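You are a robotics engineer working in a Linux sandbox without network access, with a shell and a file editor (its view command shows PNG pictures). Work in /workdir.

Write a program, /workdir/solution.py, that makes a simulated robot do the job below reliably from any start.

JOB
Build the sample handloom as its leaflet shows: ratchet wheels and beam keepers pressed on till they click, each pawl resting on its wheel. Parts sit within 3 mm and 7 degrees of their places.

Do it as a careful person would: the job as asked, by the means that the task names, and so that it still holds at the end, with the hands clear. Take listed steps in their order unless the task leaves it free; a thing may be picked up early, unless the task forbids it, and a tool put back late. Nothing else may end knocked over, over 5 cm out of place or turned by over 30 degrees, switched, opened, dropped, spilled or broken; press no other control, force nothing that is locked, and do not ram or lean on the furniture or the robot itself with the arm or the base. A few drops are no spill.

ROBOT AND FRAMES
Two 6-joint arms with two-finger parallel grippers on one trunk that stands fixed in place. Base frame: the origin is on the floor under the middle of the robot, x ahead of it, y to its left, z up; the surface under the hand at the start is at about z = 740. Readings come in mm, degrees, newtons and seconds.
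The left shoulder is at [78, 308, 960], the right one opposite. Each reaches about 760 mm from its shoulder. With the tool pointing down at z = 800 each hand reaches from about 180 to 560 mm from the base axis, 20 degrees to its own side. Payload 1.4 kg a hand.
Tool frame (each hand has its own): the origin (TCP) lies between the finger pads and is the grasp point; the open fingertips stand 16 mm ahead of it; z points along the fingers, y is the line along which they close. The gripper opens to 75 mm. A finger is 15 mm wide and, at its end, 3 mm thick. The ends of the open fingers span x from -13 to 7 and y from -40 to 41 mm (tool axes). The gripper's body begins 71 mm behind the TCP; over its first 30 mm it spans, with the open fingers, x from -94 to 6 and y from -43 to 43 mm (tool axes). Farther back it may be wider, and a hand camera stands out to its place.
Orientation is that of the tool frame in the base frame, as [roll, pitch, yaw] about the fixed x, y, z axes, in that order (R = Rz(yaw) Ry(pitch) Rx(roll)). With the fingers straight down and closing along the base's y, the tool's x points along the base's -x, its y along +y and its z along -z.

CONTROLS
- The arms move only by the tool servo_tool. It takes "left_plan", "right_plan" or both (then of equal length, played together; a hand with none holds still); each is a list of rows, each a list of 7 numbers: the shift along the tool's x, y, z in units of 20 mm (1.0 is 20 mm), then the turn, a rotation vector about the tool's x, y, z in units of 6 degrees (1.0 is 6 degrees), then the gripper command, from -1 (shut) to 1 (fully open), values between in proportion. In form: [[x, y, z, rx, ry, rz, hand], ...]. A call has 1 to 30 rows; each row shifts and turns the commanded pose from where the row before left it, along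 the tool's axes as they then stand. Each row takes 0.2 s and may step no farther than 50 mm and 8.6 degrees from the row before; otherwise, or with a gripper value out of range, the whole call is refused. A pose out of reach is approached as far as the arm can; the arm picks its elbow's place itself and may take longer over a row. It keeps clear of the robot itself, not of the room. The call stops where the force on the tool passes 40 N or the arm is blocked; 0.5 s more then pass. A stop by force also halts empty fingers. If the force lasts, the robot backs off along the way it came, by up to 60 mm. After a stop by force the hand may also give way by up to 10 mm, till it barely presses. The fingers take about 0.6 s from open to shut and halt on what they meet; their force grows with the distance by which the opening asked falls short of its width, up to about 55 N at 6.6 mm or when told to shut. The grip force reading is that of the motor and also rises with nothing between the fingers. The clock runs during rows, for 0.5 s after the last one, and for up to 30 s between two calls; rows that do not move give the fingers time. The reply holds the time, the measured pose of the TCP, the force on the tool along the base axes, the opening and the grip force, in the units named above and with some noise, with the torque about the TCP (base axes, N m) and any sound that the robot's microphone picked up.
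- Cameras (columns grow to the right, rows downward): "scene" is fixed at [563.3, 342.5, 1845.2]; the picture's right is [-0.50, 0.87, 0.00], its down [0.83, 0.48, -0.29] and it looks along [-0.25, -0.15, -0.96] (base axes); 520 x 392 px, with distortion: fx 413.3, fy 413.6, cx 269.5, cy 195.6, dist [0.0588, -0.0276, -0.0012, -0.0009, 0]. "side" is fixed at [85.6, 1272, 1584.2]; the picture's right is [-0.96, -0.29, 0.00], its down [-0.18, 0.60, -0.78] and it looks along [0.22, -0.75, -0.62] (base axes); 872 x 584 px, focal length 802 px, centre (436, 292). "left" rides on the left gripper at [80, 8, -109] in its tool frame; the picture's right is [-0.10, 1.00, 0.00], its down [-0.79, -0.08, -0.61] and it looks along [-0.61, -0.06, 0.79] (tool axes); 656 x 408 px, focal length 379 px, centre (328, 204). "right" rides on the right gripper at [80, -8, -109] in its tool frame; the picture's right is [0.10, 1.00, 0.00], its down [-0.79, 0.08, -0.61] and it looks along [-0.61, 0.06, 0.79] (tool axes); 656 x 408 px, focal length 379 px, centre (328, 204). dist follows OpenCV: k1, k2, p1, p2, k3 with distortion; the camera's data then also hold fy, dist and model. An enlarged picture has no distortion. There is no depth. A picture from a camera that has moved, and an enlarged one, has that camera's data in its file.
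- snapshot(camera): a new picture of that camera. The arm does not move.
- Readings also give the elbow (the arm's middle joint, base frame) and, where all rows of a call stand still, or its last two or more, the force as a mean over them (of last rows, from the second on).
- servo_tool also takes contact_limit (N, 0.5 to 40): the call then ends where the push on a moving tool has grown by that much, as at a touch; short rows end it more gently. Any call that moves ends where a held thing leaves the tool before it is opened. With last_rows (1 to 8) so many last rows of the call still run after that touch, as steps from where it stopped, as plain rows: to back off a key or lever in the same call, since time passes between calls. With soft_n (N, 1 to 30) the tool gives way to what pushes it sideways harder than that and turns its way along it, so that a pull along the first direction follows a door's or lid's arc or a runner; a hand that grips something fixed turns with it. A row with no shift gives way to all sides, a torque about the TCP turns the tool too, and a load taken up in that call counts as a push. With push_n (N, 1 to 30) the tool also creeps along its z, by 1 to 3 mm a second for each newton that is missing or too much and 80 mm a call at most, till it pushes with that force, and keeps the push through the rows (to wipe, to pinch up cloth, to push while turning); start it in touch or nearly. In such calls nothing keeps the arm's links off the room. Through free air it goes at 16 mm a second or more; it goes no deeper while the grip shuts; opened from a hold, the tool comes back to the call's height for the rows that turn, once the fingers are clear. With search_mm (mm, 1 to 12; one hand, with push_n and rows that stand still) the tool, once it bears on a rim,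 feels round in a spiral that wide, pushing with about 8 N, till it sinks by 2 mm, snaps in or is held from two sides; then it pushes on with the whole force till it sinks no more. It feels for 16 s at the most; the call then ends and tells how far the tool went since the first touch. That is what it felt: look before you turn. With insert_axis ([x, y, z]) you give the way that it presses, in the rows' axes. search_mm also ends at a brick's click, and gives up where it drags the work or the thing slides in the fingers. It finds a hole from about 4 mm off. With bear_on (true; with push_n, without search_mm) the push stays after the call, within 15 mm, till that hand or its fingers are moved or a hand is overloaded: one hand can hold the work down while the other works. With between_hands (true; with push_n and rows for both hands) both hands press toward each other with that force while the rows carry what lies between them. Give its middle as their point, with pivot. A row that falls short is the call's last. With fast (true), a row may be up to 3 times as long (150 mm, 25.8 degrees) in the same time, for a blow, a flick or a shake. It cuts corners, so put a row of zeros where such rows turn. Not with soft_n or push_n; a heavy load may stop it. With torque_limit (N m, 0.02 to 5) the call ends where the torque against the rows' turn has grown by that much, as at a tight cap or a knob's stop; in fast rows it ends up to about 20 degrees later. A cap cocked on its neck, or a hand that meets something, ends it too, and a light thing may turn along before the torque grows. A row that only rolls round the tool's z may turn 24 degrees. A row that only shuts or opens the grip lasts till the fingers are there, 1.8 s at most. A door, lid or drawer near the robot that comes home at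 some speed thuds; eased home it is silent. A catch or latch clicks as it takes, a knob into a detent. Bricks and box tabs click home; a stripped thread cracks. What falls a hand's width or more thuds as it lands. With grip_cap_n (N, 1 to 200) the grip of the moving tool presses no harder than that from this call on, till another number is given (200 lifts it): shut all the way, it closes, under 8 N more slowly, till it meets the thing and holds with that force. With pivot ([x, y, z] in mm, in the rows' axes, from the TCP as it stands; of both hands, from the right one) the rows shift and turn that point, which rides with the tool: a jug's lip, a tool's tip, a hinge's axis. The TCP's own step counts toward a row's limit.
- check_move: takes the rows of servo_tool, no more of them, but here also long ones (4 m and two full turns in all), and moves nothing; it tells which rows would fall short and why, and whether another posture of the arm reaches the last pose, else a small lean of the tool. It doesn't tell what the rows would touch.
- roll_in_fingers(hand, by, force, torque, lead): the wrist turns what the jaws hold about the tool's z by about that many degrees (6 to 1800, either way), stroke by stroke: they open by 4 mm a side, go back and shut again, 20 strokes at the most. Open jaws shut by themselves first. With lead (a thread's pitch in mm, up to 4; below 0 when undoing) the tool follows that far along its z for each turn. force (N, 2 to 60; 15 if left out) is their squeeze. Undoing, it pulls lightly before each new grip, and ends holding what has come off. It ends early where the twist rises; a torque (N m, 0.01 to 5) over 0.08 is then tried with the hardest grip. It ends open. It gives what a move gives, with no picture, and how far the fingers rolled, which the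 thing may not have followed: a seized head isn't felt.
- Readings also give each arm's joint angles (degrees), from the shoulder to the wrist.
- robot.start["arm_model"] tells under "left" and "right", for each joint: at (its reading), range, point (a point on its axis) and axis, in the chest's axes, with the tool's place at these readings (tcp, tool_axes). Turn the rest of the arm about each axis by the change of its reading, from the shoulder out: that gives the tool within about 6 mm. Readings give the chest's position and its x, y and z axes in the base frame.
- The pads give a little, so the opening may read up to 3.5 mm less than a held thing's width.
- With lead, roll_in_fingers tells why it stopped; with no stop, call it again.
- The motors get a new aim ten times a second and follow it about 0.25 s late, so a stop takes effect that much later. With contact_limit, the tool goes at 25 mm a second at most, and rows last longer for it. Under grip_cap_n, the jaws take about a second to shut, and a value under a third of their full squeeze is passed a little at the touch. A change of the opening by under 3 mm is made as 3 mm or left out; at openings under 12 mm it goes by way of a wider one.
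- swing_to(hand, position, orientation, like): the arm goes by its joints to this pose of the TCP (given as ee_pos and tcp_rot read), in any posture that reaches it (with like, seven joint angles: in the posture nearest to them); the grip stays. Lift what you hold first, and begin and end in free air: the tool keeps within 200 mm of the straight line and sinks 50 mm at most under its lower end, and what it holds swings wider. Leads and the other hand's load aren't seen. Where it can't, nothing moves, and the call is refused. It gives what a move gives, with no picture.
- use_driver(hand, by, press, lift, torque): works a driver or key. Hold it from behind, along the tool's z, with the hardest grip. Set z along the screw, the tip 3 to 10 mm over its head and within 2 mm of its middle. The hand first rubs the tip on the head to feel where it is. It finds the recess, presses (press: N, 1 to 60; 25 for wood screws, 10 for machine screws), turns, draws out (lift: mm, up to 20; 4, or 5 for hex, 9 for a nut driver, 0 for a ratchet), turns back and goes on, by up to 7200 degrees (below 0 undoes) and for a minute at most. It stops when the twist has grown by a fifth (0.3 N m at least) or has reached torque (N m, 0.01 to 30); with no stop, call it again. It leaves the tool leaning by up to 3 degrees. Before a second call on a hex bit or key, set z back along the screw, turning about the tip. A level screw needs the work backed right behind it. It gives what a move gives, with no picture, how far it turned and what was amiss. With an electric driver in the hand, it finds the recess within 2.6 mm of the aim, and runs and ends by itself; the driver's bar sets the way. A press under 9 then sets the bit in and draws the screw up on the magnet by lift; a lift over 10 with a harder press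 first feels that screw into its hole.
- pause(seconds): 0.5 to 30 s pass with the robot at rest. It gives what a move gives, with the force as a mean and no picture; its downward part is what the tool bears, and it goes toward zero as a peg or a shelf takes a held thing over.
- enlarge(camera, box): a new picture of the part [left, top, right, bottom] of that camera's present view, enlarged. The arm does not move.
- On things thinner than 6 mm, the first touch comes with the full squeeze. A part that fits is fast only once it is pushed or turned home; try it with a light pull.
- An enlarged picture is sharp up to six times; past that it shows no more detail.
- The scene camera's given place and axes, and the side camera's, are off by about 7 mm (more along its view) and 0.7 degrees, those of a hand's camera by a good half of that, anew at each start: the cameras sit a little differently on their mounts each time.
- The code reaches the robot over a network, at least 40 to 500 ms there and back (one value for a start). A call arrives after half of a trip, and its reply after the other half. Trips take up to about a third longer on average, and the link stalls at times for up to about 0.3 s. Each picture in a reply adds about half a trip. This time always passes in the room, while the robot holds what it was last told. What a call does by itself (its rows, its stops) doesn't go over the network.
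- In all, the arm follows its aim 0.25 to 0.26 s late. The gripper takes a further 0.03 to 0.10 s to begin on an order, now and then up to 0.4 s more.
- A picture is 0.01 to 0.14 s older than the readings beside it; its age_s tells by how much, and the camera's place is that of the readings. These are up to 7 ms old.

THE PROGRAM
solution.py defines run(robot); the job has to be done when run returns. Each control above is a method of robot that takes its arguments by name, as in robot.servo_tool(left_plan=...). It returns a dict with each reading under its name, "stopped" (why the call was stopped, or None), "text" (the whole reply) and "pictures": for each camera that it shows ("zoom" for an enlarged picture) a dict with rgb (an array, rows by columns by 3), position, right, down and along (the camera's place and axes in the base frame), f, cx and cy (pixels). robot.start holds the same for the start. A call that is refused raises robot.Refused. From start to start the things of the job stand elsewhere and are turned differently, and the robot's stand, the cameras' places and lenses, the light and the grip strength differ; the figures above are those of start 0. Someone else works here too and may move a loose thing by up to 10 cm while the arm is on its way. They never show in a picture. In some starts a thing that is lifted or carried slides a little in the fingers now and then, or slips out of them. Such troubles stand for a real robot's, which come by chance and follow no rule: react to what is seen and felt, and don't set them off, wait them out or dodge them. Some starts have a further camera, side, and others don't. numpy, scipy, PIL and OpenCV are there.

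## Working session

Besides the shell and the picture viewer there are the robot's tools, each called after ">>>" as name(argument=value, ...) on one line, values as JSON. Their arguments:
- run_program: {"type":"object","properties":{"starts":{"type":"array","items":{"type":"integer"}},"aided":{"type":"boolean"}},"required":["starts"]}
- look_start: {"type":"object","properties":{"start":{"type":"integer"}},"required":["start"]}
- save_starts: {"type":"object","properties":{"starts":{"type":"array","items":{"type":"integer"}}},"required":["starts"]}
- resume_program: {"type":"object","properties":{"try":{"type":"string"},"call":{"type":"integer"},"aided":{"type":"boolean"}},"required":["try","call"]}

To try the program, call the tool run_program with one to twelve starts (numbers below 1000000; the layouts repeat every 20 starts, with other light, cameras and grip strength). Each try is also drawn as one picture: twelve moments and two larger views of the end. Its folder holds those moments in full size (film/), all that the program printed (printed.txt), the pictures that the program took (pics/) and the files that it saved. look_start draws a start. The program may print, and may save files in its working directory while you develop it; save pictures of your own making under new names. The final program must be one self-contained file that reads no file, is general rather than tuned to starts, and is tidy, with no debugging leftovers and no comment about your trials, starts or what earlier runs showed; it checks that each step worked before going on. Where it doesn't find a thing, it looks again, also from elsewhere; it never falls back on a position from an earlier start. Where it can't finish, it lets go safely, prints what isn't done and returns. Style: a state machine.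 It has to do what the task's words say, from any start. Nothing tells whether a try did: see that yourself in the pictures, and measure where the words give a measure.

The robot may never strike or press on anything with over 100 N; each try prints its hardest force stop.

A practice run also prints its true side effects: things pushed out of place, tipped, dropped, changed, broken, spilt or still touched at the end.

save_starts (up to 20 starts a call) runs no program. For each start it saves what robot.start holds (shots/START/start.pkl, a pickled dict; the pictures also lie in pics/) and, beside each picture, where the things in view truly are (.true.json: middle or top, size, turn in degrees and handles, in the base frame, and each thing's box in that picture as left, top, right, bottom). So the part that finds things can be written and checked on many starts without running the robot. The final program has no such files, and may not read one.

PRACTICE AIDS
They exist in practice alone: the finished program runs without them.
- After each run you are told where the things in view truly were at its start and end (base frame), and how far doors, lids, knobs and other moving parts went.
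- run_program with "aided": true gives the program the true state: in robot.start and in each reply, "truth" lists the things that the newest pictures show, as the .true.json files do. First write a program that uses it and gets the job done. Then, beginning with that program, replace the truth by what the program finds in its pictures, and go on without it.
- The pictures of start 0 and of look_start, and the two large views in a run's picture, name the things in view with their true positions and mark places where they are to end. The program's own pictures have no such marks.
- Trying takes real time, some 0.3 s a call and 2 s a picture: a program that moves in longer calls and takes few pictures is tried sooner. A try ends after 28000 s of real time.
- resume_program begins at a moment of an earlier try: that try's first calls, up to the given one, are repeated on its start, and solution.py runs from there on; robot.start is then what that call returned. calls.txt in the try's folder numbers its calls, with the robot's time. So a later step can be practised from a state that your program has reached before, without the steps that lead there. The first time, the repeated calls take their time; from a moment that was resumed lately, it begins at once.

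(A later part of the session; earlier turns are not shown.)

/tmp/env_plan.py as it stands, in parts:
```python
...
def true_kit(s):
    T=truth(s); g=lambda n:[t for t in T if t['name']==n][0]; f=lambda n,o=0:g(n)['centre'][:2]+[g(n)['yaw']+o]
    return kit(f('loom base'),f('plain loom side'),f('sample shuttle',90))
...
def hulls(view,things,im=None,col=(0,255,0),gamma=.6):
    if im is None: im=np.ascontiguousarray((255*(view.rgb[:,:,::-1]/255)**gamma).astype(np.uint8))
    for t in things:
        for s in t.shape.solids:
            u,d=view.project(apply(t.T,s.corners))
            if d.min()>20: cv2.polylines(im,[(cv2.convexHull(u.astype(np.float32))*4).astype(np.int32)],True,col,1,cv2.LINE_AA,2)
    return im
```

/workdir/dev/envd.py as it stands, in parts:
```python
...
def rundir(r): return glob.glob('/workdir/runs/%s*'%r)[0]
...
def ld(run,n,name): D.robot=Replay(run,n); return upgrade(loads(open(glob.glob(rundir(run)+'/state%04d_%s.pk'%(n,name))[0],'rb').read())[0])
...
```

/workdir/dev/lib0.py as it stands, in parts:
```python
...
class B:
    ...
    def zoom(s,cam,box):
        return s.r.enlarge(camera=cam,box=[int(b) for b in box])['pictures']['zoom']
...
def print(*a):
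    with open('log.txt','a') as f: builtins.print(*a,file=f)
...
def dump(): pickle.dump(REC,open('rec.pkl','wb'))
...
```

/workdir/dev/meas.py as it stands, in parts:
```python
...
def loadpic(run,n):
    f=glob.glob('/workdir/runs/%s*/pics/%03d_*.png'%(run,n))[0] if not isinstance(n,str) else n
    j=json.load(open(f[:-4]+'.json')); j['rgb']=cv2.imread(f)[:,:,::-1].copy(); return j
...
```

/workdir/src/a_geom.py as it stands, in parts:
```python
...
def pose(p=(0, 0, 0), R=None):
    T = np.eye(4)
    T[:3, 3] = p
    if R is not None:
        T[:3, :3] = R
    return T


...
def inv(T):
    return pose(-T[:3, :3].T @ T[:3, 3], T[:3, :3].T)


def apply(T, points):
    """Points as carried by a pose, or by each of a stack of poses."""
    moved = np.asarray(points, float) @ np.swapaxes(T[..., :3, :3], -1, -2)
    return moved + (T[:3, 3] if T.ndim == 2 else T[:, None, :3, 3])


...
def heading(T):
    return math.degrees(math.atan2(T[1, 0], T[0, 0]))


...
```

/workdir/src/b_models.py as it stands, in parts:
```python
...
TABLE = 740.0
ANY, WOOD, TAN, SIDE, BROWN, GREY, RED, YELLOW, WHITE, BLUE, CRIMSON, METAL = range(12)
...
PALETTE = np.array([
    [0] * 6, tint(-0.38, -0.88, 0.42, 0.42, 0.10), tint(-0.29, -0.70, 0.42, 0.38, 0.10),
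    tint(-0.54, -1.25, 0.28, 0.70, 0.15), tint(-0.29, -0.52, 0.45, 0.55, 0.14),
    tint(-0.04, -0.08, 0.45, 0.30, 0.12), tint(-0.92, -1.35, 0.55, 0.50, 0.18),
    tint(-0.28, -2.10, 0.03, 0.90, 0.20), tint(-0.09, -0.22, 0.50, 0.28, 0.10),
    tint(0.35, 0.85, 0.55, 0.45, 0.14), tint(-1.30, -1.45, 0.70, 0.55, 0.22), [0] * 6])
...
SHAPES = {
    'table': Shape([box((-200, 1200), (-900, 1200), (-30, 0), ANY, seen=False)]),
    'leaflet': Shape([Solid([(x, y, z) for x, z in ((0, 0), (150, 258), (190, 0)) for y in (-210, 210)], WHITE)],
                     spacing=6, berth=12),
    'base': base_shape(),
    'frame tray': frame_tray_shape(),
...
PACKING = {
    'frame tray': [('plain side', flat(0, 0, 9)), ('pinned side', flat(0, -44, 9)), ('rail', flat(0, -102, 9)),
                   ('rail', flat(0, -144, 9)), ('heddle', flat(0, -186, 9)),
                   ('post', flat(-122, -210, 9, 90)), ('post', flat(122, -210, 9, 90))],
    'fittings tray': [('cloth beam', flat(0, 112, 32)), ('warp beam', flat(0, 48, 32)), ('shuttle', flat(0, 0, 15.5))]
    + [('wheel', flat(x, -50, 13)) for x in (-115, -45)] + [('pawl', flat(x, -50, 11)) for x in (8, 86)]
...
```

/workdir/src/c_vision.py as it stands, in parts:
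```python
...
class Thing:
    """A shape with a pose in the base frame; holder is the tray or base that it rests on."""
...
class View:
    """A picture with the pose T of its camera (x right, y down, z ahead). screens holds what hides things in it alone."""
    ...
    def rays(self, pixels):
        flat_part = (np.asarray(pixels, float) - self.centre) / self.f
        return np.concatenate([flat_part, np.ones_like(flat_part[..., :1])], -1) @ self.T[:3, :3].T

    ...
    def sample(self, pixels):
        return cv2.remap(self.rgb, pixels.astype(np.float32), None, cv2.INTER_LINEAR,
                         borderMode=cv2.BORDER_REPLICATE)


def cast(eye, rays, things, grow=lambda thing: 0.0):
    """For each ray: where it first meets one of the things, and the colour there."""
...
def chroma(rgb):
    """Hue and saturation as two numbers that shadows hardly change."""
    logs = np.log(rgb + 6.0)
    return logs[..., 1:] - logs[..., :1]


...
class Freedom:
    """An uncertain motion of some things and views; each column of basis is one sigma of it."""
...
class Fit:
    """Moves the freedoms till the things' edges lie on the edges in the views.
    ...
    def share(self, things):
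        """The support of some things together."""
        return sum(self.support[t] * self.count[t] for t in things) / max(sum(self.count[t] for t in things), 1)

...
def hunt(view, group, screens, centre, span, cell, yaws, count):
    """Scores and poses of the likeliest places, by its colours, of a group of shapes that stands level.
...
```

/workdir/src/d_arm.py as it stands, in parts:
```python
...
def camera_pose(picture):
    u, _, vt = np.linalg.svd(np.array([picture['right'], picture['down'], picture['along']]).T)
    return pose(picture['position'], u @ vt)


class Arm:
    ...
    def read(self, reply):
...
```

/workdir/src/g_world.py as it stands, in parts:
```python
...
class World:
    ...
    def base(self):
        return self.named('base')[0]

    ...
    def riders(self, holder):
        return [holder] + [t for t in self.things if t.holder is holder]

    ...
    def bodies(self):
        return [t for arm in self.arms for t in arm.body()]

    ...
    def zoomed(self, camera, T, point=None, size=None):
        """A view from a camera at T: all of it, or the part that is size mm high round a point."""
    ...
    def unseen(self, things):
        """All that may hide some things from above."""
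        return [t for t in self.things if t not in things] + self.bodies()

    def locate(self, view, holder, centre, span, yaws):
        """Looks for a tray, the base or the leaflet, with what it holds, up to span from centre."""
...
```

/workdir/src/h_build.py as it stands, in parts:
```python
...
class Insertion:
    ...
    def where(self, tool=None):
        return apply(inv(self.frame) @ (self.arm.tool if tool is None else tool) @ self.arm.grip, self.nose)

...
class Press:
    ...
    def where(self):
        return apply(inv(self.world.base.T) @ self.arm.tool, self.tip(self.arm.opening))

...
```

View /workdir/runs/054_start153/f0009_5.jpg

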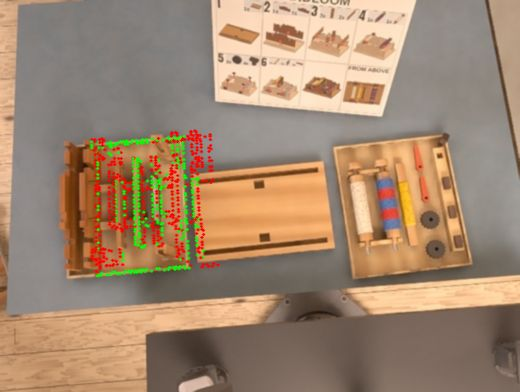

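```bash
cd /workdir && cat > dev/loc.py <<'EOF'
exec(open('/workdir/dev/envd.py').read())
import __main__
def first_zoom(run):
    d=rundir(run)
    fs=sorted([f for f in glob.glob(d+'/pics/*zoom.png')],key=lambda f:int(os.path.basename(f).split('_')[0]))
    return fs
def surveyed(run):
    d=rundir(run); f=sorted(glob.glob(d+'/state*_survey.pk'))[0]; n=int(os.path.basename(f)[5:9])
    return ld(run,n,'survey'),n
EOF
cat > dev/t.py <<'EOF'
exec(open('/workdir/dev/loc.py').read())
b,n=surveyed('054_start153'); w=b.world
K0=true_kit(153); tr={t.name:t.T for t in K0}
del w.things[3:]
w.overhead=camera_pose(w.robot.start['pictures']['scene'])
whole=w.zoomed('scene',w.overhead)
for name,yaws in (('fittings tray', range(0, 360, 8)), ('base', range(0, 180, 8)),('frame tray', range(0, 360, 8))):
    holder = Thing(name, SHAPES[name], pose())
    w.things += [holder] + [Thing(kind, SHAPES[kind], T, holder) for kind, T in PACKING.get(name, [])]
    things=w.riders(holder); group=[(t.shape, inv(holder.T) @ t.T) for t in things]; known=w.unseen(things); level=TABLE - holder.shape.low[2]
    print(name,tr[name][:3,3],heading(tr[name]))
    for sc,T in hunt(whole,group,known,(520,250,level),(350,750),8,yaws,24)[:8]:
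        r=hunt(whole, group, known, T[:3, 3], (60, 60), 4, heading(T) + np.arange(-8, 9, 2), 3)
        print('  %.2f'%sc,T[:2,3].round(),round(heading(T)),'|',[(round(float(s),2),T[:2,3].round().tolist(),round(heading(T))) for s,T in r])
    w.locate(whole, holder, (520, 250), (350, 750), yaws)
    print('->',holder.T[:2,3],heading(holder.T))
cv2.imwrite('/workdir/v/a.png',cv2.resize(hulls(whole,K0),None,fx=2,fy=2))
EOF
time python3 dev/t.py 2>&1 | tail -40; ls runs | wc -l; ls -d runs/*/ | while read d; do ls $d/state*_survey.pk 2>/dev/null | head -1; done | wc -l; du -sh runs
```

```text
  0.13 [192. 402.] 96 | [(0.12, [188.0, 398.0], 92), (0.06, [180.0, 350.0], 100), (0.05, [144.0, 394.0], 88)]
  0.11 [184. 274.] 96 | [(0.0, [188.0, 298.0], 96), (0.0, [188.0, 334.0], 94), (-0.02, [148.0, 334.0], 90)]
  0.10 [192. 170.] 96 | [(-0.02, [140.0, 174.0], 90), (-0.02, [136.0, 230.0], 90), (-0.04, [196.0, 230.0], 90)]
  0.10 [ 176. -214.] 112 | [(-0.0, [176.0, -210.0], 110), (-0.01, [152.0, -154.0], 114), (-0.01, [168.0, -186.0], 106)]
  0.08 [ 192. -262.] 96 | [(0.0, [140.0, -226.0], 94), (-0.01, [140.0, -290.0], 92), (-0.01, [188.0, -222.0], 90)]
  0.08 [472. 418.] 16 | [(-0.06, [476.0, 418.0], 8), (-0.09, [416.0, 410.0], 8), (-0.1, [504.0, 410.0], 24)]
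  0.08 [864. 898.] -104 | [(0.05, [884.0, 902.0], -108), (0.05, [880.0, 930.0], -96)]
   fit 1  sc 168 cam [-0. -0. -0.] 0.0 | fittings tray 0.87/257 [-0.8 -0.9 -5.8] 0.8 | cloth beam 0.86/79 [-1.5 -1.  -5.3] 0.8 | warp beam 0.76/115  | shuttle 0.87/63  | wheel 0.39/23  | wheel 0.48/23  | pawl 0.75/20  | pawl 0.73/26  | keeper 0.71/17  | keeper 0.56/16  | keeper 0.75/16  | keeper 0.44/16  0.2s
   fit 2  sc 41 cam [-0. -0. -0.] 0.0 | fittings tray 0.21/263 [ 1.6 -9.  -1.9] 2.5 | cloth beam 0.41/17 [  1.9 -13.3  -1.7] 2.5 | warp beam 0.22/45  | shuttle 0.29/65  | wheel 0.03/29  | wheel 0.24/29  | pawl 0.00/28  | pawl 0.00/30  | keeper 0.00/15  | keeper 0.20/15  | keeper 0.00/16  | keeper 0.00/17  0.2s
   fit 3  sc 36 cam [-0. -0. -0.] 0.0 | fittings tray 0.21/263 [ 3.9  0.5 -6. ] 0.4 | warp beam 0.32/31 [ 4.   0.5 -5.8] 0.4 | shuttle 0.36/64  | wheel 0.00/33  | wheel 0.10/30  | pawl 0.00/28  | pawl 0.00/28  | keeper 0.07/15  | keeper 0.00/15  | keeper 0.00/15  | keeper 0.13/15  0.2s
   fit 4  sc 34 cam [-0. -0. -0.] 0.0 | fittings tray 0.19/260 [-10.1   1.1   0.9] 0.6 | wheel 0.29/31 [-11.2   0.5   0.7] 0.6 | wheel 0.31/32  | pawl 0.00/29  | pawl 0.00/28  | keeper 0.47/15  | keeper 0.47/15  | keeper 0.47/15  | keeper 0.56/16  0.1s
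-> [ 407.4 -162.8] 2.2866919325098123
base [418. 177. 762.] -88.0
  0.50 [456. 466.] 0 | [(0.56, [456.0, 466.0], 0), (0.32, [456.0, 406.0], 0), (0.3, [512.0, 458.0], -8)]
  0.45 [456. 458.] 176 | [(0.56, [456.0, 466.0], 180), (0.33, [456.0, 402.0], 180), (0.3, [512.0, 458.0], 172)]
  0.35 [416. 178.] 88 | [(0.47, [416.0, 182.0], 92), (0.43, [444.0, 182.0], 90), (0.42, [388.0, 182.0], 90)]
  0.30 [400. 402.] 96 | [(0.34, [392.0, 398.0], 88), (0.29, [404.0, 442.0], 94), (0.27, [388.0, 342.0], 90)]
  0.30 [ 416. -182.] 0 | [(0.33, [408.0, -182.0], 2), (0.26, [404.0, -158.0], 0), (0.26, [404.0, -218.0], 0)]
  0.29 [456. 402.] 0 | [(0.53, [456.0, 462.0], -2), (0.33, [456.0, 402.0], 0), (0.3, [512.0, 458.0], -8)]
  0.28 [ 472. -166.] 96 | [(0.32, [472.0, -162.0], 94), (0.25, [468.0, -126.0], 92), (0.2, [476.0, -210.0], 94)]
  0.28 [456. 130.] 0 | [(0.29, [448.0, 126.0], 0), (0.29, [404.0, 126.0], 0), (0.19, [452.0, 70.0], 2)]
   fit 5  sc 48 cam [-0. -0. -0.] 0.0 | base 0.60/254 [ 1.4 -2.  -9.6] 1.0 0.0s
   fit 6  sc 47 cam [-0. -0. -0.] 0.0 | base 0.61/249 [  1.   -0.  -18.2] 0.8 0.0s
   fit 7  sc 63 cam [-0. -0. -0.] 0.0 | base 0.69/257 [ 1.6 -0.7 -4.1] 0.7 0.0s
   fit 8  sc 31 cam [-0. -0. -0.] 0.0 | base 0.35/260 [ 9.7 -2.2  3.6] 1.6 0.0s
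-> [417.5 181.2] 91.37265409732964
frame tray [455. 608. 740.] 1.0
  0.36 [448. 322.] 176 | [(0.37, [456.0, 322.0], 180), (0.32, [484.0, 322.0], -178), (0.3, [432.0, 282.0], 168)]
  0.35 [464. 530.] 0 | [(0.33, [456.0, 526.0], 0), (0.29, [488.0, 526.0], -6), (0.27, [516.0, 526.0], -6)]
  0.33 [472. 250.] -176 | [(0.33, [456.0, 310.0], 180), (0.31, [464.0, 262.0], -178), (0.29, [484.0, 310.0], -178)]
  0.30 [416. -30.] 0 | [(0.32, [404.0, -38.0], 2), (0.25, [428.0, -42.0], -6), (0.23, [428.0, -86.0], 0)]
  0.30 [448. 378.] 176 | [(0.37, [456.0, 318.0], 180), (0.33, [484.0, 322.0], -178), (0.31, [416.0, 326.0], 170)]
  0.30 [344. 522.] 64 | [(0.24, [348.0, 522.0], 62), (0.23, [336.0, 474.0], 70), (0.21, [396.0, 482.0], 56)]
  0.29 [320. 186.] 88 | [(0.27, [336.0, 182.0], 90), (0.25, [368.0, 182.0], 90), (0.17, [332.0, 126.0], 88)]
  0.29 [ 536. -150.] -88 | [(0.32, [536.0, -130.0], -88), (0.31, [536.0, -162.0], -90), (0.17, [492.0, -162.0], -90)]
   fit 9  sc 92 cam [-0. -0. -0.] 0.0 | frame tray 0.40/256 [ 1.7  0.8 -2. ] 0.5 | plain side 0.25/104 [ 1.4  0.6 -2.4] 0.5 | pinned side 0.39/130  | rail 0.49/71  | rail 0.73/74  | heddle 0.23/77  | post 0.37/30  | post 0.00/25  0.2s
   fit 10  sc 98 cam [-0. -0. -0.] 0.0 | frame tray 0.36/260 [ 2.7 -2.4 -2.4] 1.7 | plain side 0.48/145 [-0.9 -2.2 -3.1] 1.7 | pinned side 0.36/155  | rail 0.54/70  | rail 0.51/69  | heddle 0.50/44  | post 0.07/14  | post 0.00/30  0.2s
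   fit 11  sc 92 cam [-0. -0. -0.] 0.0 | frame tray 0.41/256 [ 1.7  4.8 -2.1] 0.4 | plain side 0.27/103 [ 1.5  4.6 -2.5] 0.4 | pinned side 0.38/130  | rail 0.52/71  | rail 0.73/74  | heddle 0.25/77  | post 0.33/30  | post 0.00/25  0.2s
   fit 12  sc 58 cam [-0. -0. -0.] 0.0 | frame tray 0.19/257 [ 3.8 10.9 -7.4] 3.3 | plain side 0.05/137 [ 1.5  5.3 -6.4] 3.3 | pinned side 0.23/141  | rail 0.22/76  | rail 0.16/76  | heddle 0.28/80  | post 0.26/31  | post 0.17/42  0.2s
-> [457.8 322.8] -179.9817180804309
176
136
14G	runs
real	0m10.489s
user	0m10.137s
sys	0m0.176s
```

```bash
cd /workdir && cat > dev/t.py <<'EOF'
exec(open('/workdir/dev/loc.py').read())
import io,contextlib
runs=[os.path.basename(os.path.dirname(f)) for f in sorted(glob.glob('/workdir/runs/*/state0004_survey.pk'))]
print(len(runs))
data={}
for r in runs:
    s=int(r.split('start')[1])
    if s in data: continue
    try:
        d=rundir(r); fs=first_zoom(r); f=fs[0]
        p=loadpic(None,f); 
        sc=loadpic(None,sorted(glob.glob('/workdir/runs/*_start%s/pics/000_scene.png'%s))[0])
        data[s]=(r,p,camera_pose(sc),os.path.basename(f))
    except Exception as e: print(r,e)
print(len(data),[(s,v[3],v[1]['rgb'].shape) for s,v in list(data.items())[:3]])
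pickle.dump(data,open('/workdir/dev/wholes.pk','wb'))
ims=[cv2.resize(v[1]['rgb'][:,:,::-1],(208,157)) for s,v in sorted(data.items())]
while len(ims)%9: ims.append(ims[0]*0)
cv2.imwrite('/workdir/v/a.png',np.vstack([np.hstack(ims[i:i+9]) for i in range(0,len(ims),9)]))
EOF
time python3 dev/t.py 2>&1 | tail; grep -n "class Fit" -A25 dev/debug.py | head -60; grep -n "Fit" dev/debug.py
```

```text
136
95 [(0, '006_zoom.png', (392, 520, 3)), (11, '006_zoom.png', (392, 520, 3)), (8, '006_zoom.png', (392, 520, 3))]
50:_fit = Fit.__init__
64:Fit.__init__ = _fit2
real	0m3.553s
user	0m3.023s
sys	0m0.327s
```

View /workdir/v/a.png

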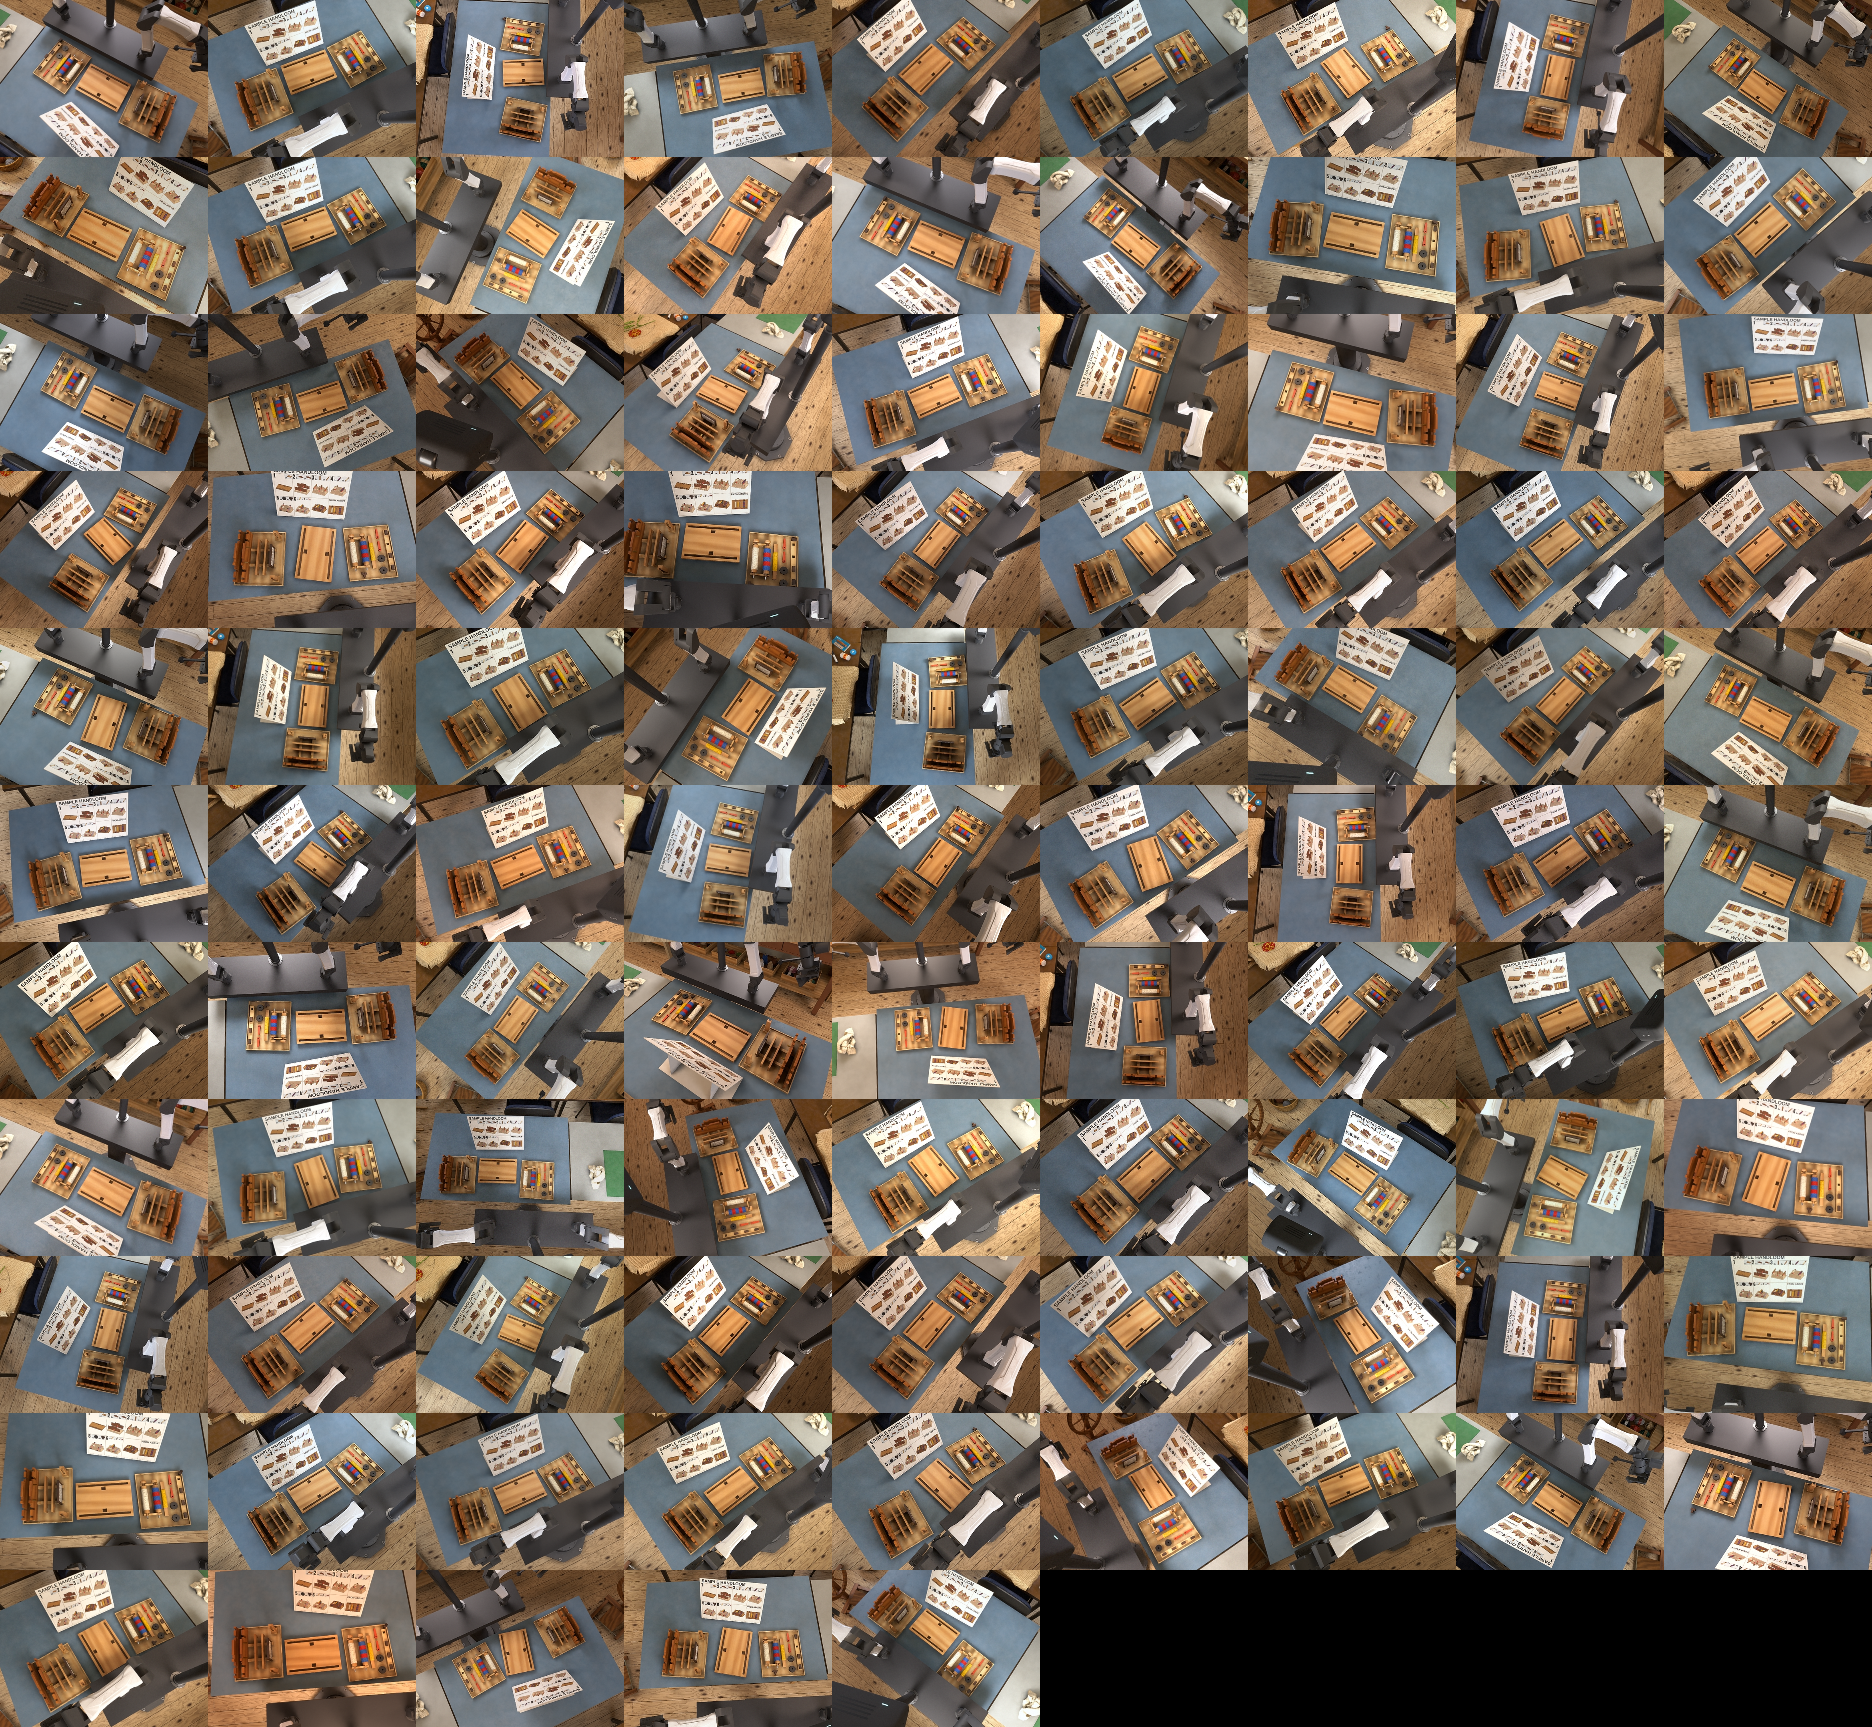

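```bash
cd /workdir && cat > dev/loc2.py <<'EOF'
exec(open('/workdir/dev/loc.py').read())
Fit.__init__=_fit
data=pickle.load(open('/workdir/dev/wholes.pk','rb'))
def world_of(s):
    r,p,T,_=data[s]; b,n=surveyed(r); w=b.world; del w.things[3:]; w.overhead=T
    return w,View(p,T)
EOF
cat > dev/t.py <<'EOF'
exec(open('/workdir/dev/loc2.py').read())
part=int(sys.argv[1])
for s in sorted(data)[part::2]:
    w,whole=world_of(s); tr={t.name:t.T for t in true_kit(s)}; out='%3d'%s
    for name,yaws in (('fittings tray', range(0, 360, 8)), ('base', range(0, 180, 8)),('frame tray', range(0, 360, 8))):
        holder = Thing(name, SHAPES[name], pose())
        w.things += [holder] + [Thing(kind, SHAPES[kind], T, holder) for kind, T in PACKING.get(name, [])]
        things=w.riders(holder); group=[(t.shape, inv(holder.T) @ t.T) for t in things]; known=w.unseen(things); level=TABLE - holder.shape.low[2]
        def put(T):
            for thing, (_, local) in zip(things, group): thing.T = T @ local
        taken = [apply(t.T, t.shape.middle) for t in w.holders if t is not holder]
        found = [T for _, T in hunt(whole, group, known, (520,250, level), (350,750), 8, yaws, 24) if all(np.linalg.norm((apply(T, holder.shape.middle) - point)[:2]) > 200 for point in taken)]
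        res=[]
        for k,T in enumerate([tr[name]]+found[:6]):
            put(T if k==0 else hunt(whole, group, known, T[:3, 3], (60, 60), 4, heading(T) + np.arange(-8, 9, 2), 1)[0][1])
            fit = Fit([whole], things, known + things, [Freedom(things, holder.T[:3, 3], (8, 8, 0), (0, 0, 2)), Freedom(things, holder.T[:3, 3], (0, 0, 6), (0.6, 0.6, 0))], 24)
            d=np.linalg.norm((holder.T-tr[name])[:2,3]); a=abs((heading(holder.T)-heading(tr[name])+90)%(180 if name=='base' else 360)-90)
            res.append((d<22 and a<5,fit.score,fit.support[holder],fit.share(things)))
        put(tr[name])
        ok=[k for k,r in enumerate(res[1:]) if r[0]]; bad=max([r for r in res[1:] if not r[0]],key=lambda r:r[1],default=(0,0,0,0))
        out+=' | %s true %3.0f %.2f %.2f rank %s bad %3.0f %.2f %.2f'%(name[:2],*res[0][1:],ok[0] if ok else 'X',*bad[1:])
    print(out,flush=True)
EOF
(python3 dev/t.py 0 > /tmp/a0.txt 2>&1 &) ; timeout 570 python3 dev/t.py 1 > /tmp/a1.txt 2>&1; wc -l /tmp/a0.txt /tmp/a1.txt; cat /tmp/a0.txt /tmp/a1.txt | sort -n | head -5
```

```text
   47 /tmp/a0.txt
   47 /tmp/a1.txt
   94 total
  0 | fi true 165 0.88 0.83 rank 0 bad  97 0.67 0.45 | ba true  83 1.00 1.00 rank 0 bad  50 0.61 0.61 | fr true 204 0.86 0.89 rank 0 bad 126 0.59 0.56
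  1 | fi true  49 0.37 0.26 rank X bad  76 0.61 0.43 | ba true  32 0.38 0.38 rank X bad  46 0.49 0.49 | fr true  64 0.29 0.29 rank X bad 102 0.48 0.46
  3 | fi true 154 0.84 0.82 rank 0 bad  97 0.76 0.49 | ba true  89 1.00 1.00 rank 0 bad  63 0.80 0.80 | fr true 188 0.82 0.85 rank 0 bad 117 0.79 0.55
  4 | fi true 161 0.84 0.85 rank 0 bad  88 0.71 0.43 | ba true  92 1.00 1.00 rank 0 bad  46 0.53 0.53 | fr true 202 0.87 0.87 rank 0 bad 111 0.62 0.41
  5 | fi true 159 0.87 0.82 rank X bad 164 0.87 0.82 | ba true  75 0.94 0.94 rank X bad  82 0.94 0.94 | fr true 187 0.82 0.79 rank 0 bad 100 0.69 0.47
```

```bash
cd /workdir && sleep 5; cat /tmp/a0.txt /tmp/a1.txt | sort -n | python3 -c "
import sys,re,numpy as np
L=[l for l in sys.stdin]
for k,n in enumerate(('fi','ba','fr')):
    R=[l.split('|')[k+1].split() for l in L]
    S=[int(l.split('|')[0]) for l in L]
    t=np.array([[float(x) for x in r[2:5]] for r in R]); b=np.array([[float(x) for x in r[8:11]] for r in R]); rk=[r[6] for r in R]
    good=np.array([r!='X' for r in rk])
    print(n,'true pct',np.percentile(t[good],[0,5,50],axis=0).round(2).tolist(),'bad',np.percentile(b[good],[50,95,100],axis=0).round(2).tolist())
    print([(s,r) for s,r in zip(S,rk) if r!='0'])
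"; cat /tmp/a0.txt /tmp/a1.txt | sort -n | grep X
```

```text
fi true pct [[118.0, 0.79, 0.77], [142.45, 0.81, 0.79], [164.0, 0.87, 0.82]] bad [[92.0, 0.68, 0.43], [102.7, 0.75, 0.48], [113.0, 0.81, 0.5]]
[(1, 'X'), (5, 'X'), (21, 'X'), (23, 'X'), (32, 'X'), (108, 'X'), (114, 'X'), (121, 'X'), (130, 'X'), (135, 'X'), (156, 'X')]
ba true pct [[62.0, 0.67, 0.67], [71.0, 0.86, 0.86], [87.0, 1.0, 1.0]] bad [[50.0, 0.62, 0.62], [57.0, 0.73, 0.73], [63.0, 0.8, 0.8]]
[(1, 'X'), (5, 'X'), (21, 'X'), (23, 'X'), (32, 'X'), (57, 'X'), (105, 'X'), (108, 'X'), (114, 'X'), (121, 'X'), (130, 'X'), (135, 'X'), (153, '2'), (154, 'X'), (156, 'X')]
fr true pct [[167.0, 0.7, 0.76], [174.0, 0.74, 0.79], [209.0, 0.84, 0.86]] bad [[111.0, 0.58, 0.47], [143.0, 0.77, 0.57], [182.0, 0.81, 0.82]]
[(1, 'X'), (13, '1'), (16, 'X'), (21, 'X'), (27, '2'), (32, 'X'), (33, 'X'), (57, 'X'), (96, '1'), (105, 'X'), (108, 'X'), (114, '2'), (121, 'X'), (130, 'X'), (135, 'X'), (153, 'X'), (154, 'X'), (156, 'X')]
  1 | fi true  49 0.37 0.26 rank X bad  76 0.61 0.43 | ba true  32 0.38 0.38 rank X bad  46 0.49 0.49 | fr true  64 0.29 0.29 rank X bad 102 0.48 0.46
  5 | fi true 159 0.87 0.82 rank X bad 164 0.87 0.82 | ba true  75 0.94 0.94 rank X bad  82 0.94 0.94 | fr true 187 0.82 0.79 rank 0 bad 100 0.69 0.47
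 16 | fi true 165 0.81 0.82 rank 0 bad  85 0.69 0.38 | ba true  88 1.00 1.00 rank 0 bad  46 0.54 0.54 | fr true 202 0.86 0.85 rank X bad 208 0.86 0.84
 21 | fi true  82 0.57 0.45 rank X bad 157 0.89 0.83 | ba true  86 0.95 0.95 rank X bad  93 0.95 0.95 | fr true 178 0.84 0.83 rank X bad 183 0.83 0.82
 23 | fi true 169 0.89 0.83 rank X bad 175 0.90 0.83 | ba true  92 0.99 0.99 rank X bad  98 0.99 0.99 | fr true 225 0.84 0.86 rank 0 bad 107 0.46 0.45
 32 | fi true 141 0.91 0.88 rank X bad 162 0.93 0.89 | ba true  72 1.00 1.00 rank X bad  77 1.00 1.00 | fr true 195 0.82 0.88 rank X bad 198 0.81 0.87
 33 | fi true 166 0.83 0.83 rank 0 bad  84 0.71 0.43 | ba true  93 1.00 1.00 rank 0 bad  52 0.66 0.66 | fr true 198 0.76 0.82 rank X bad 201 0.76 0.82
 57 | fi true 132 0.81 0.77 rank 0 bad  84 0.69 0.43 | ba true  83 1.00 1.00 rank X bad  86 1.00 1.00 | fr true 164 0.80 0.84 rank X bad 170 0.82 0.85
105 | fi true 154 0.82 0.84 rank 0 bad  91 0.70 0.44 | ba true  85 0.99 0.99 rank X bad  89 0.99 0.99 | fr true 182 0.85 0.88 rank X bad 199 0.89 0.90
108 | fi true 150 0.86 0.81 rank X bad 154 0.84 0.79 | ba true  80 0.99 0.99 rank X bad  83 0.98 0.98 | fr true 219 0.92 0.92 rank X bad 227 0.92 0.93
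114 | fi true 161 0.86 0.87 rank X bad 166 0.87 0.87 | ba true  79 1.00 1.00 rank X bad  83 1.00 1.00 | fr true 177 0.75 0.81 rank 2 bad 182 0.77 0.82
121 | fi true 164 0.83 0.81 rank X bad 167 0.83 0.81 | ba true  81 0.99 0.99 rank X bad  87 0.99 0.99 | fr true 192 0.78 0.81 rank X bad 196 0.76 0.80
130 | fi true 148 0.88 0.85 rank X bad 157 0.87 0.84 | ba true  69 0.80 0.80 rank X bad  96 1.00 1.00 | fr true 184 0.76 0.83 rank X bad 192 0.77 0.83
135 | fi true  86 0.54 0.44 rank X bad 159 0.82 0.80 | ba true  58 0.68 0.68 rank X bad  75 0.85 0.85 | fr true 230 0.83 0.90 rank X bad 227 0.81 0.89
153 | fi true 168 0.88 0.79 rank 0 bad  50 0.42 0.35 | ba true  62 0.67 0.67 rank 2 bad  48 0.60 0.60 | fr true 178 0.68 0.74 rank X bad  99 0.38 0.41
154 | fi true 164 0.80 0.83 rank 0 bad  91 0.71 0.43 | ba true  90 0.99 0.99 rank X bad  94 0.99 0.99 | fr true 193 0.91 0.88 rank X bad 198 0.93 0.88
156 | fi true 175 0.93 0.86 rank X bad 179 0.93 0.85 | ba true  93 0.99 0.99 rank X bad  96 0.99 0.99 | fr true 210 0.88 0.85 rank X bad 215 0.87 0.86
```

```bash
cd /workdir && cat > dev/t.py <<'EOF'
exec(open('/workdir/dev/loc2.py').read())
rows=[]
for s in sorted(data):
    w,whole=world_of(s); K0=true_kit(s); w.things+=K0
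    px=np.dstack(np.meshgrid(np.arange(0,520,3),np.arange(0,392,3))).reshape(-1,2)
    d,c=cast(whole.eye,whole.rays(px),w.things+w.bodies()); P=whole.eye+whole.rays(px)*np.where(np.isfinite(d),d,0)[:,None]
    rgb=whole.rgb[px[:,1],px[:,0]]; base=[t for t in K0 if t.name=='base'][0]
    L=apply(inv(base.T),P); onbase=(np.abs(L)<(130,45,3)).all(1)
    table=(np.abs(P[:,2]-740)<1)&(P[:,0]>330)&(P[:,0]<680)&(np.abs(P[:,1]-200)<600)
    f=lambda m:np.median(chroma(rgb[m]),axis=0)
    rows.append((s,*f(onbase),*f(table),*f(c==TAN),np.median(rgb[onbase][:,0])))
rows=np.array(rows); np.set_printoptions(precision=2,suppress=True,linewidth=150)
print(np.percentile(rows,[0,5,50,95,100],axis=0)); print(rows[rows[:,0]==153],rows[rows[:,0]==1],data[1][0])
print(np.corrcoef(rows[:,1:5].T).round(2)); print(np.std(rows[:,1:3]-rows[:,3:5],axis=0),np.std(rows[:,1:3],axis=0))
im=np.full((700,700,3),255,np.uint8)
def P(g,b): return int(450+g*500),int(200-b*300)
for r in rows:
    for k,col in((1,(0,120,255)),(3,(255,0,0)),(5,(0,160,0))):
        cv2.circle(im,P(r[k],r[k+1]),6 if r[0]==153 else 2,col,-1)
for c in(WOOD,TAN):
    m=PALETTE[c]; A=np.linalg.inv(m[2:].reshape(2,2)); pts=[P(*(m[:2]+A@(math.cos(a),math.sin(a)))) for a in np.linspace(0,6.3,40)]
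    cv2.polylines(im,[np.array(pts)],True,(0,0,0))
cv2.imwrite('/workdir/v/a.png',im)
EOF
time python3 dev/t.py 2>&1 | tail -20
```

```text
[[  0.    -0.5   -1.15  -0.24  -0.63  -0.44  -1.   169.5 ]
 [  6.4   -0.39  -0.96   0.03   0.05  -0.35  -0.83 185.54]
 [ 69.    -0.33  -0.81   0.1    0.16  -0.29  -0.71 216.42]
 [149.2   -0.27  -0.71   0.16   0.27  -0.23  -0.6  245.82]
 [159.    -0.25  -0.64   0.2    0.34  -0.17  -0.52 254.26]]
[[153.    -0.5   -1.15  -0.05  -0.1   -0.44  -1.   227.36]] [[  1.    -0.29  -0.77  -0.24  -0.63  -0.24  -0.64 220.11]] 018_start1
[[1.   0.91 0.55 0.42]
 [0.91 1.   0.47 0.44]
 [0.55 0.47 1.   0.96]
 [0.42 0.44 0.96 1.  ]]
[0.05 0.1 ] [0.04 0.08]
real	0m7.371s
user	0m7.119s
sys	0m0.220s
```

View /workdir/v/a.png

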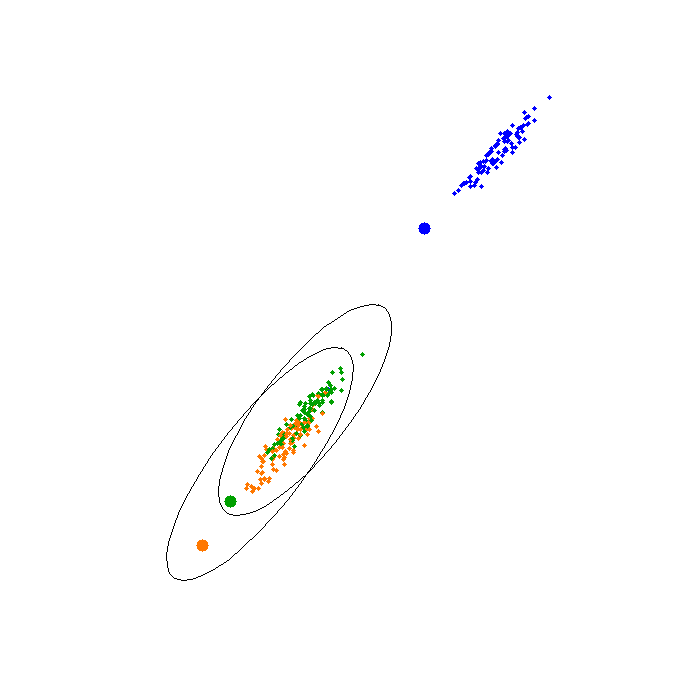

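```bash
cd /workdir && cat > dev/t.py <<'EOF'
exec(open('/workdir/dev/loc2.py').read())
np.set_printoptions(precision=2,suppress=True,linewidth=170)
allm=[];alls=[]
for s in sorted(data):
    r=data[s][0]
    if int(r[:3])<44: continue
    w,whole=world_of(s); K0=true_kit(s); w.things+=K0
    for cam in('left','right'):
        fs=sorted([f for f in glob.glob(rundir(r)+'/pics/*_%s.png'%cam) if not os.path.basename(f).startswith('000_')],key=lambda f:int(os.path.basename(f).split('_')[0]))[:6]
        o=[]
        for f in fs:
            p=loadpic(None,f); v=View(p,camera_pose(p)); px=v.size*np.random.default_rng(0).random((3000,2))
            c=cast(v.eye,v.rays(px),w.things[:1]+K0)[1]; m=(c==TAN)&(px[:,1]<300)
            if m.sum()>100: o.append(np.median(chroma(v.sample(px[None,m])[0]),axis=0))
        if len(o)>2:
            o=np.array(o); allm.append((s,cam=='left',*np.median(o,0))); alls.append(o.std(0))
allm=np.array(allm); print(len(allm))
for k in(0,1): print(np.percentile(allm[allm[:,1]==k][:,2:],[0,5,50,95,100],axis=0).T)
print(np.percentile(alls,[50,95,100],axis=0).T); print(allm[allm[:,0]==153]); print(allm[np.argsort(allm[:,3])][[0,1,2,3,-3,-2,-1]])
EOF
time python3 dev/t.py 2>&1 | tail -20
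```

```text
169
[[-0.36 -0.33 -0.27 -0.22 -0.21]
 [-0.83 -0.8  -0.68 -0.55 -0.52]]
[[-0.37 -0.34 -0.3  -0.23 -0.21]
 [-0.89 -0.84 -0.74 -0.62 -0.59]]
[[0.02 0.06 0.09]
 [0.04 0.14 0.22]]
[[153.     1.    -0.31  -0.77]
 [153.     0.    -0.3   -0.75]]
[[124.     1.    -0.37  -0.89]
 [ 27.     1.    -0.37  -0.89]
 [ 73.     1.    -0.36  -0.87]
 [ 26.     1.    -0.36  -0.85]
 [129.     0.    -0.21  -0.54]
 [ 72.     0.    -0.23  -0.53]
 [126.     0.    -0.21  -0.52]]
real	0m22.827s
user	0m21.440s
sys	0m0.535s
```

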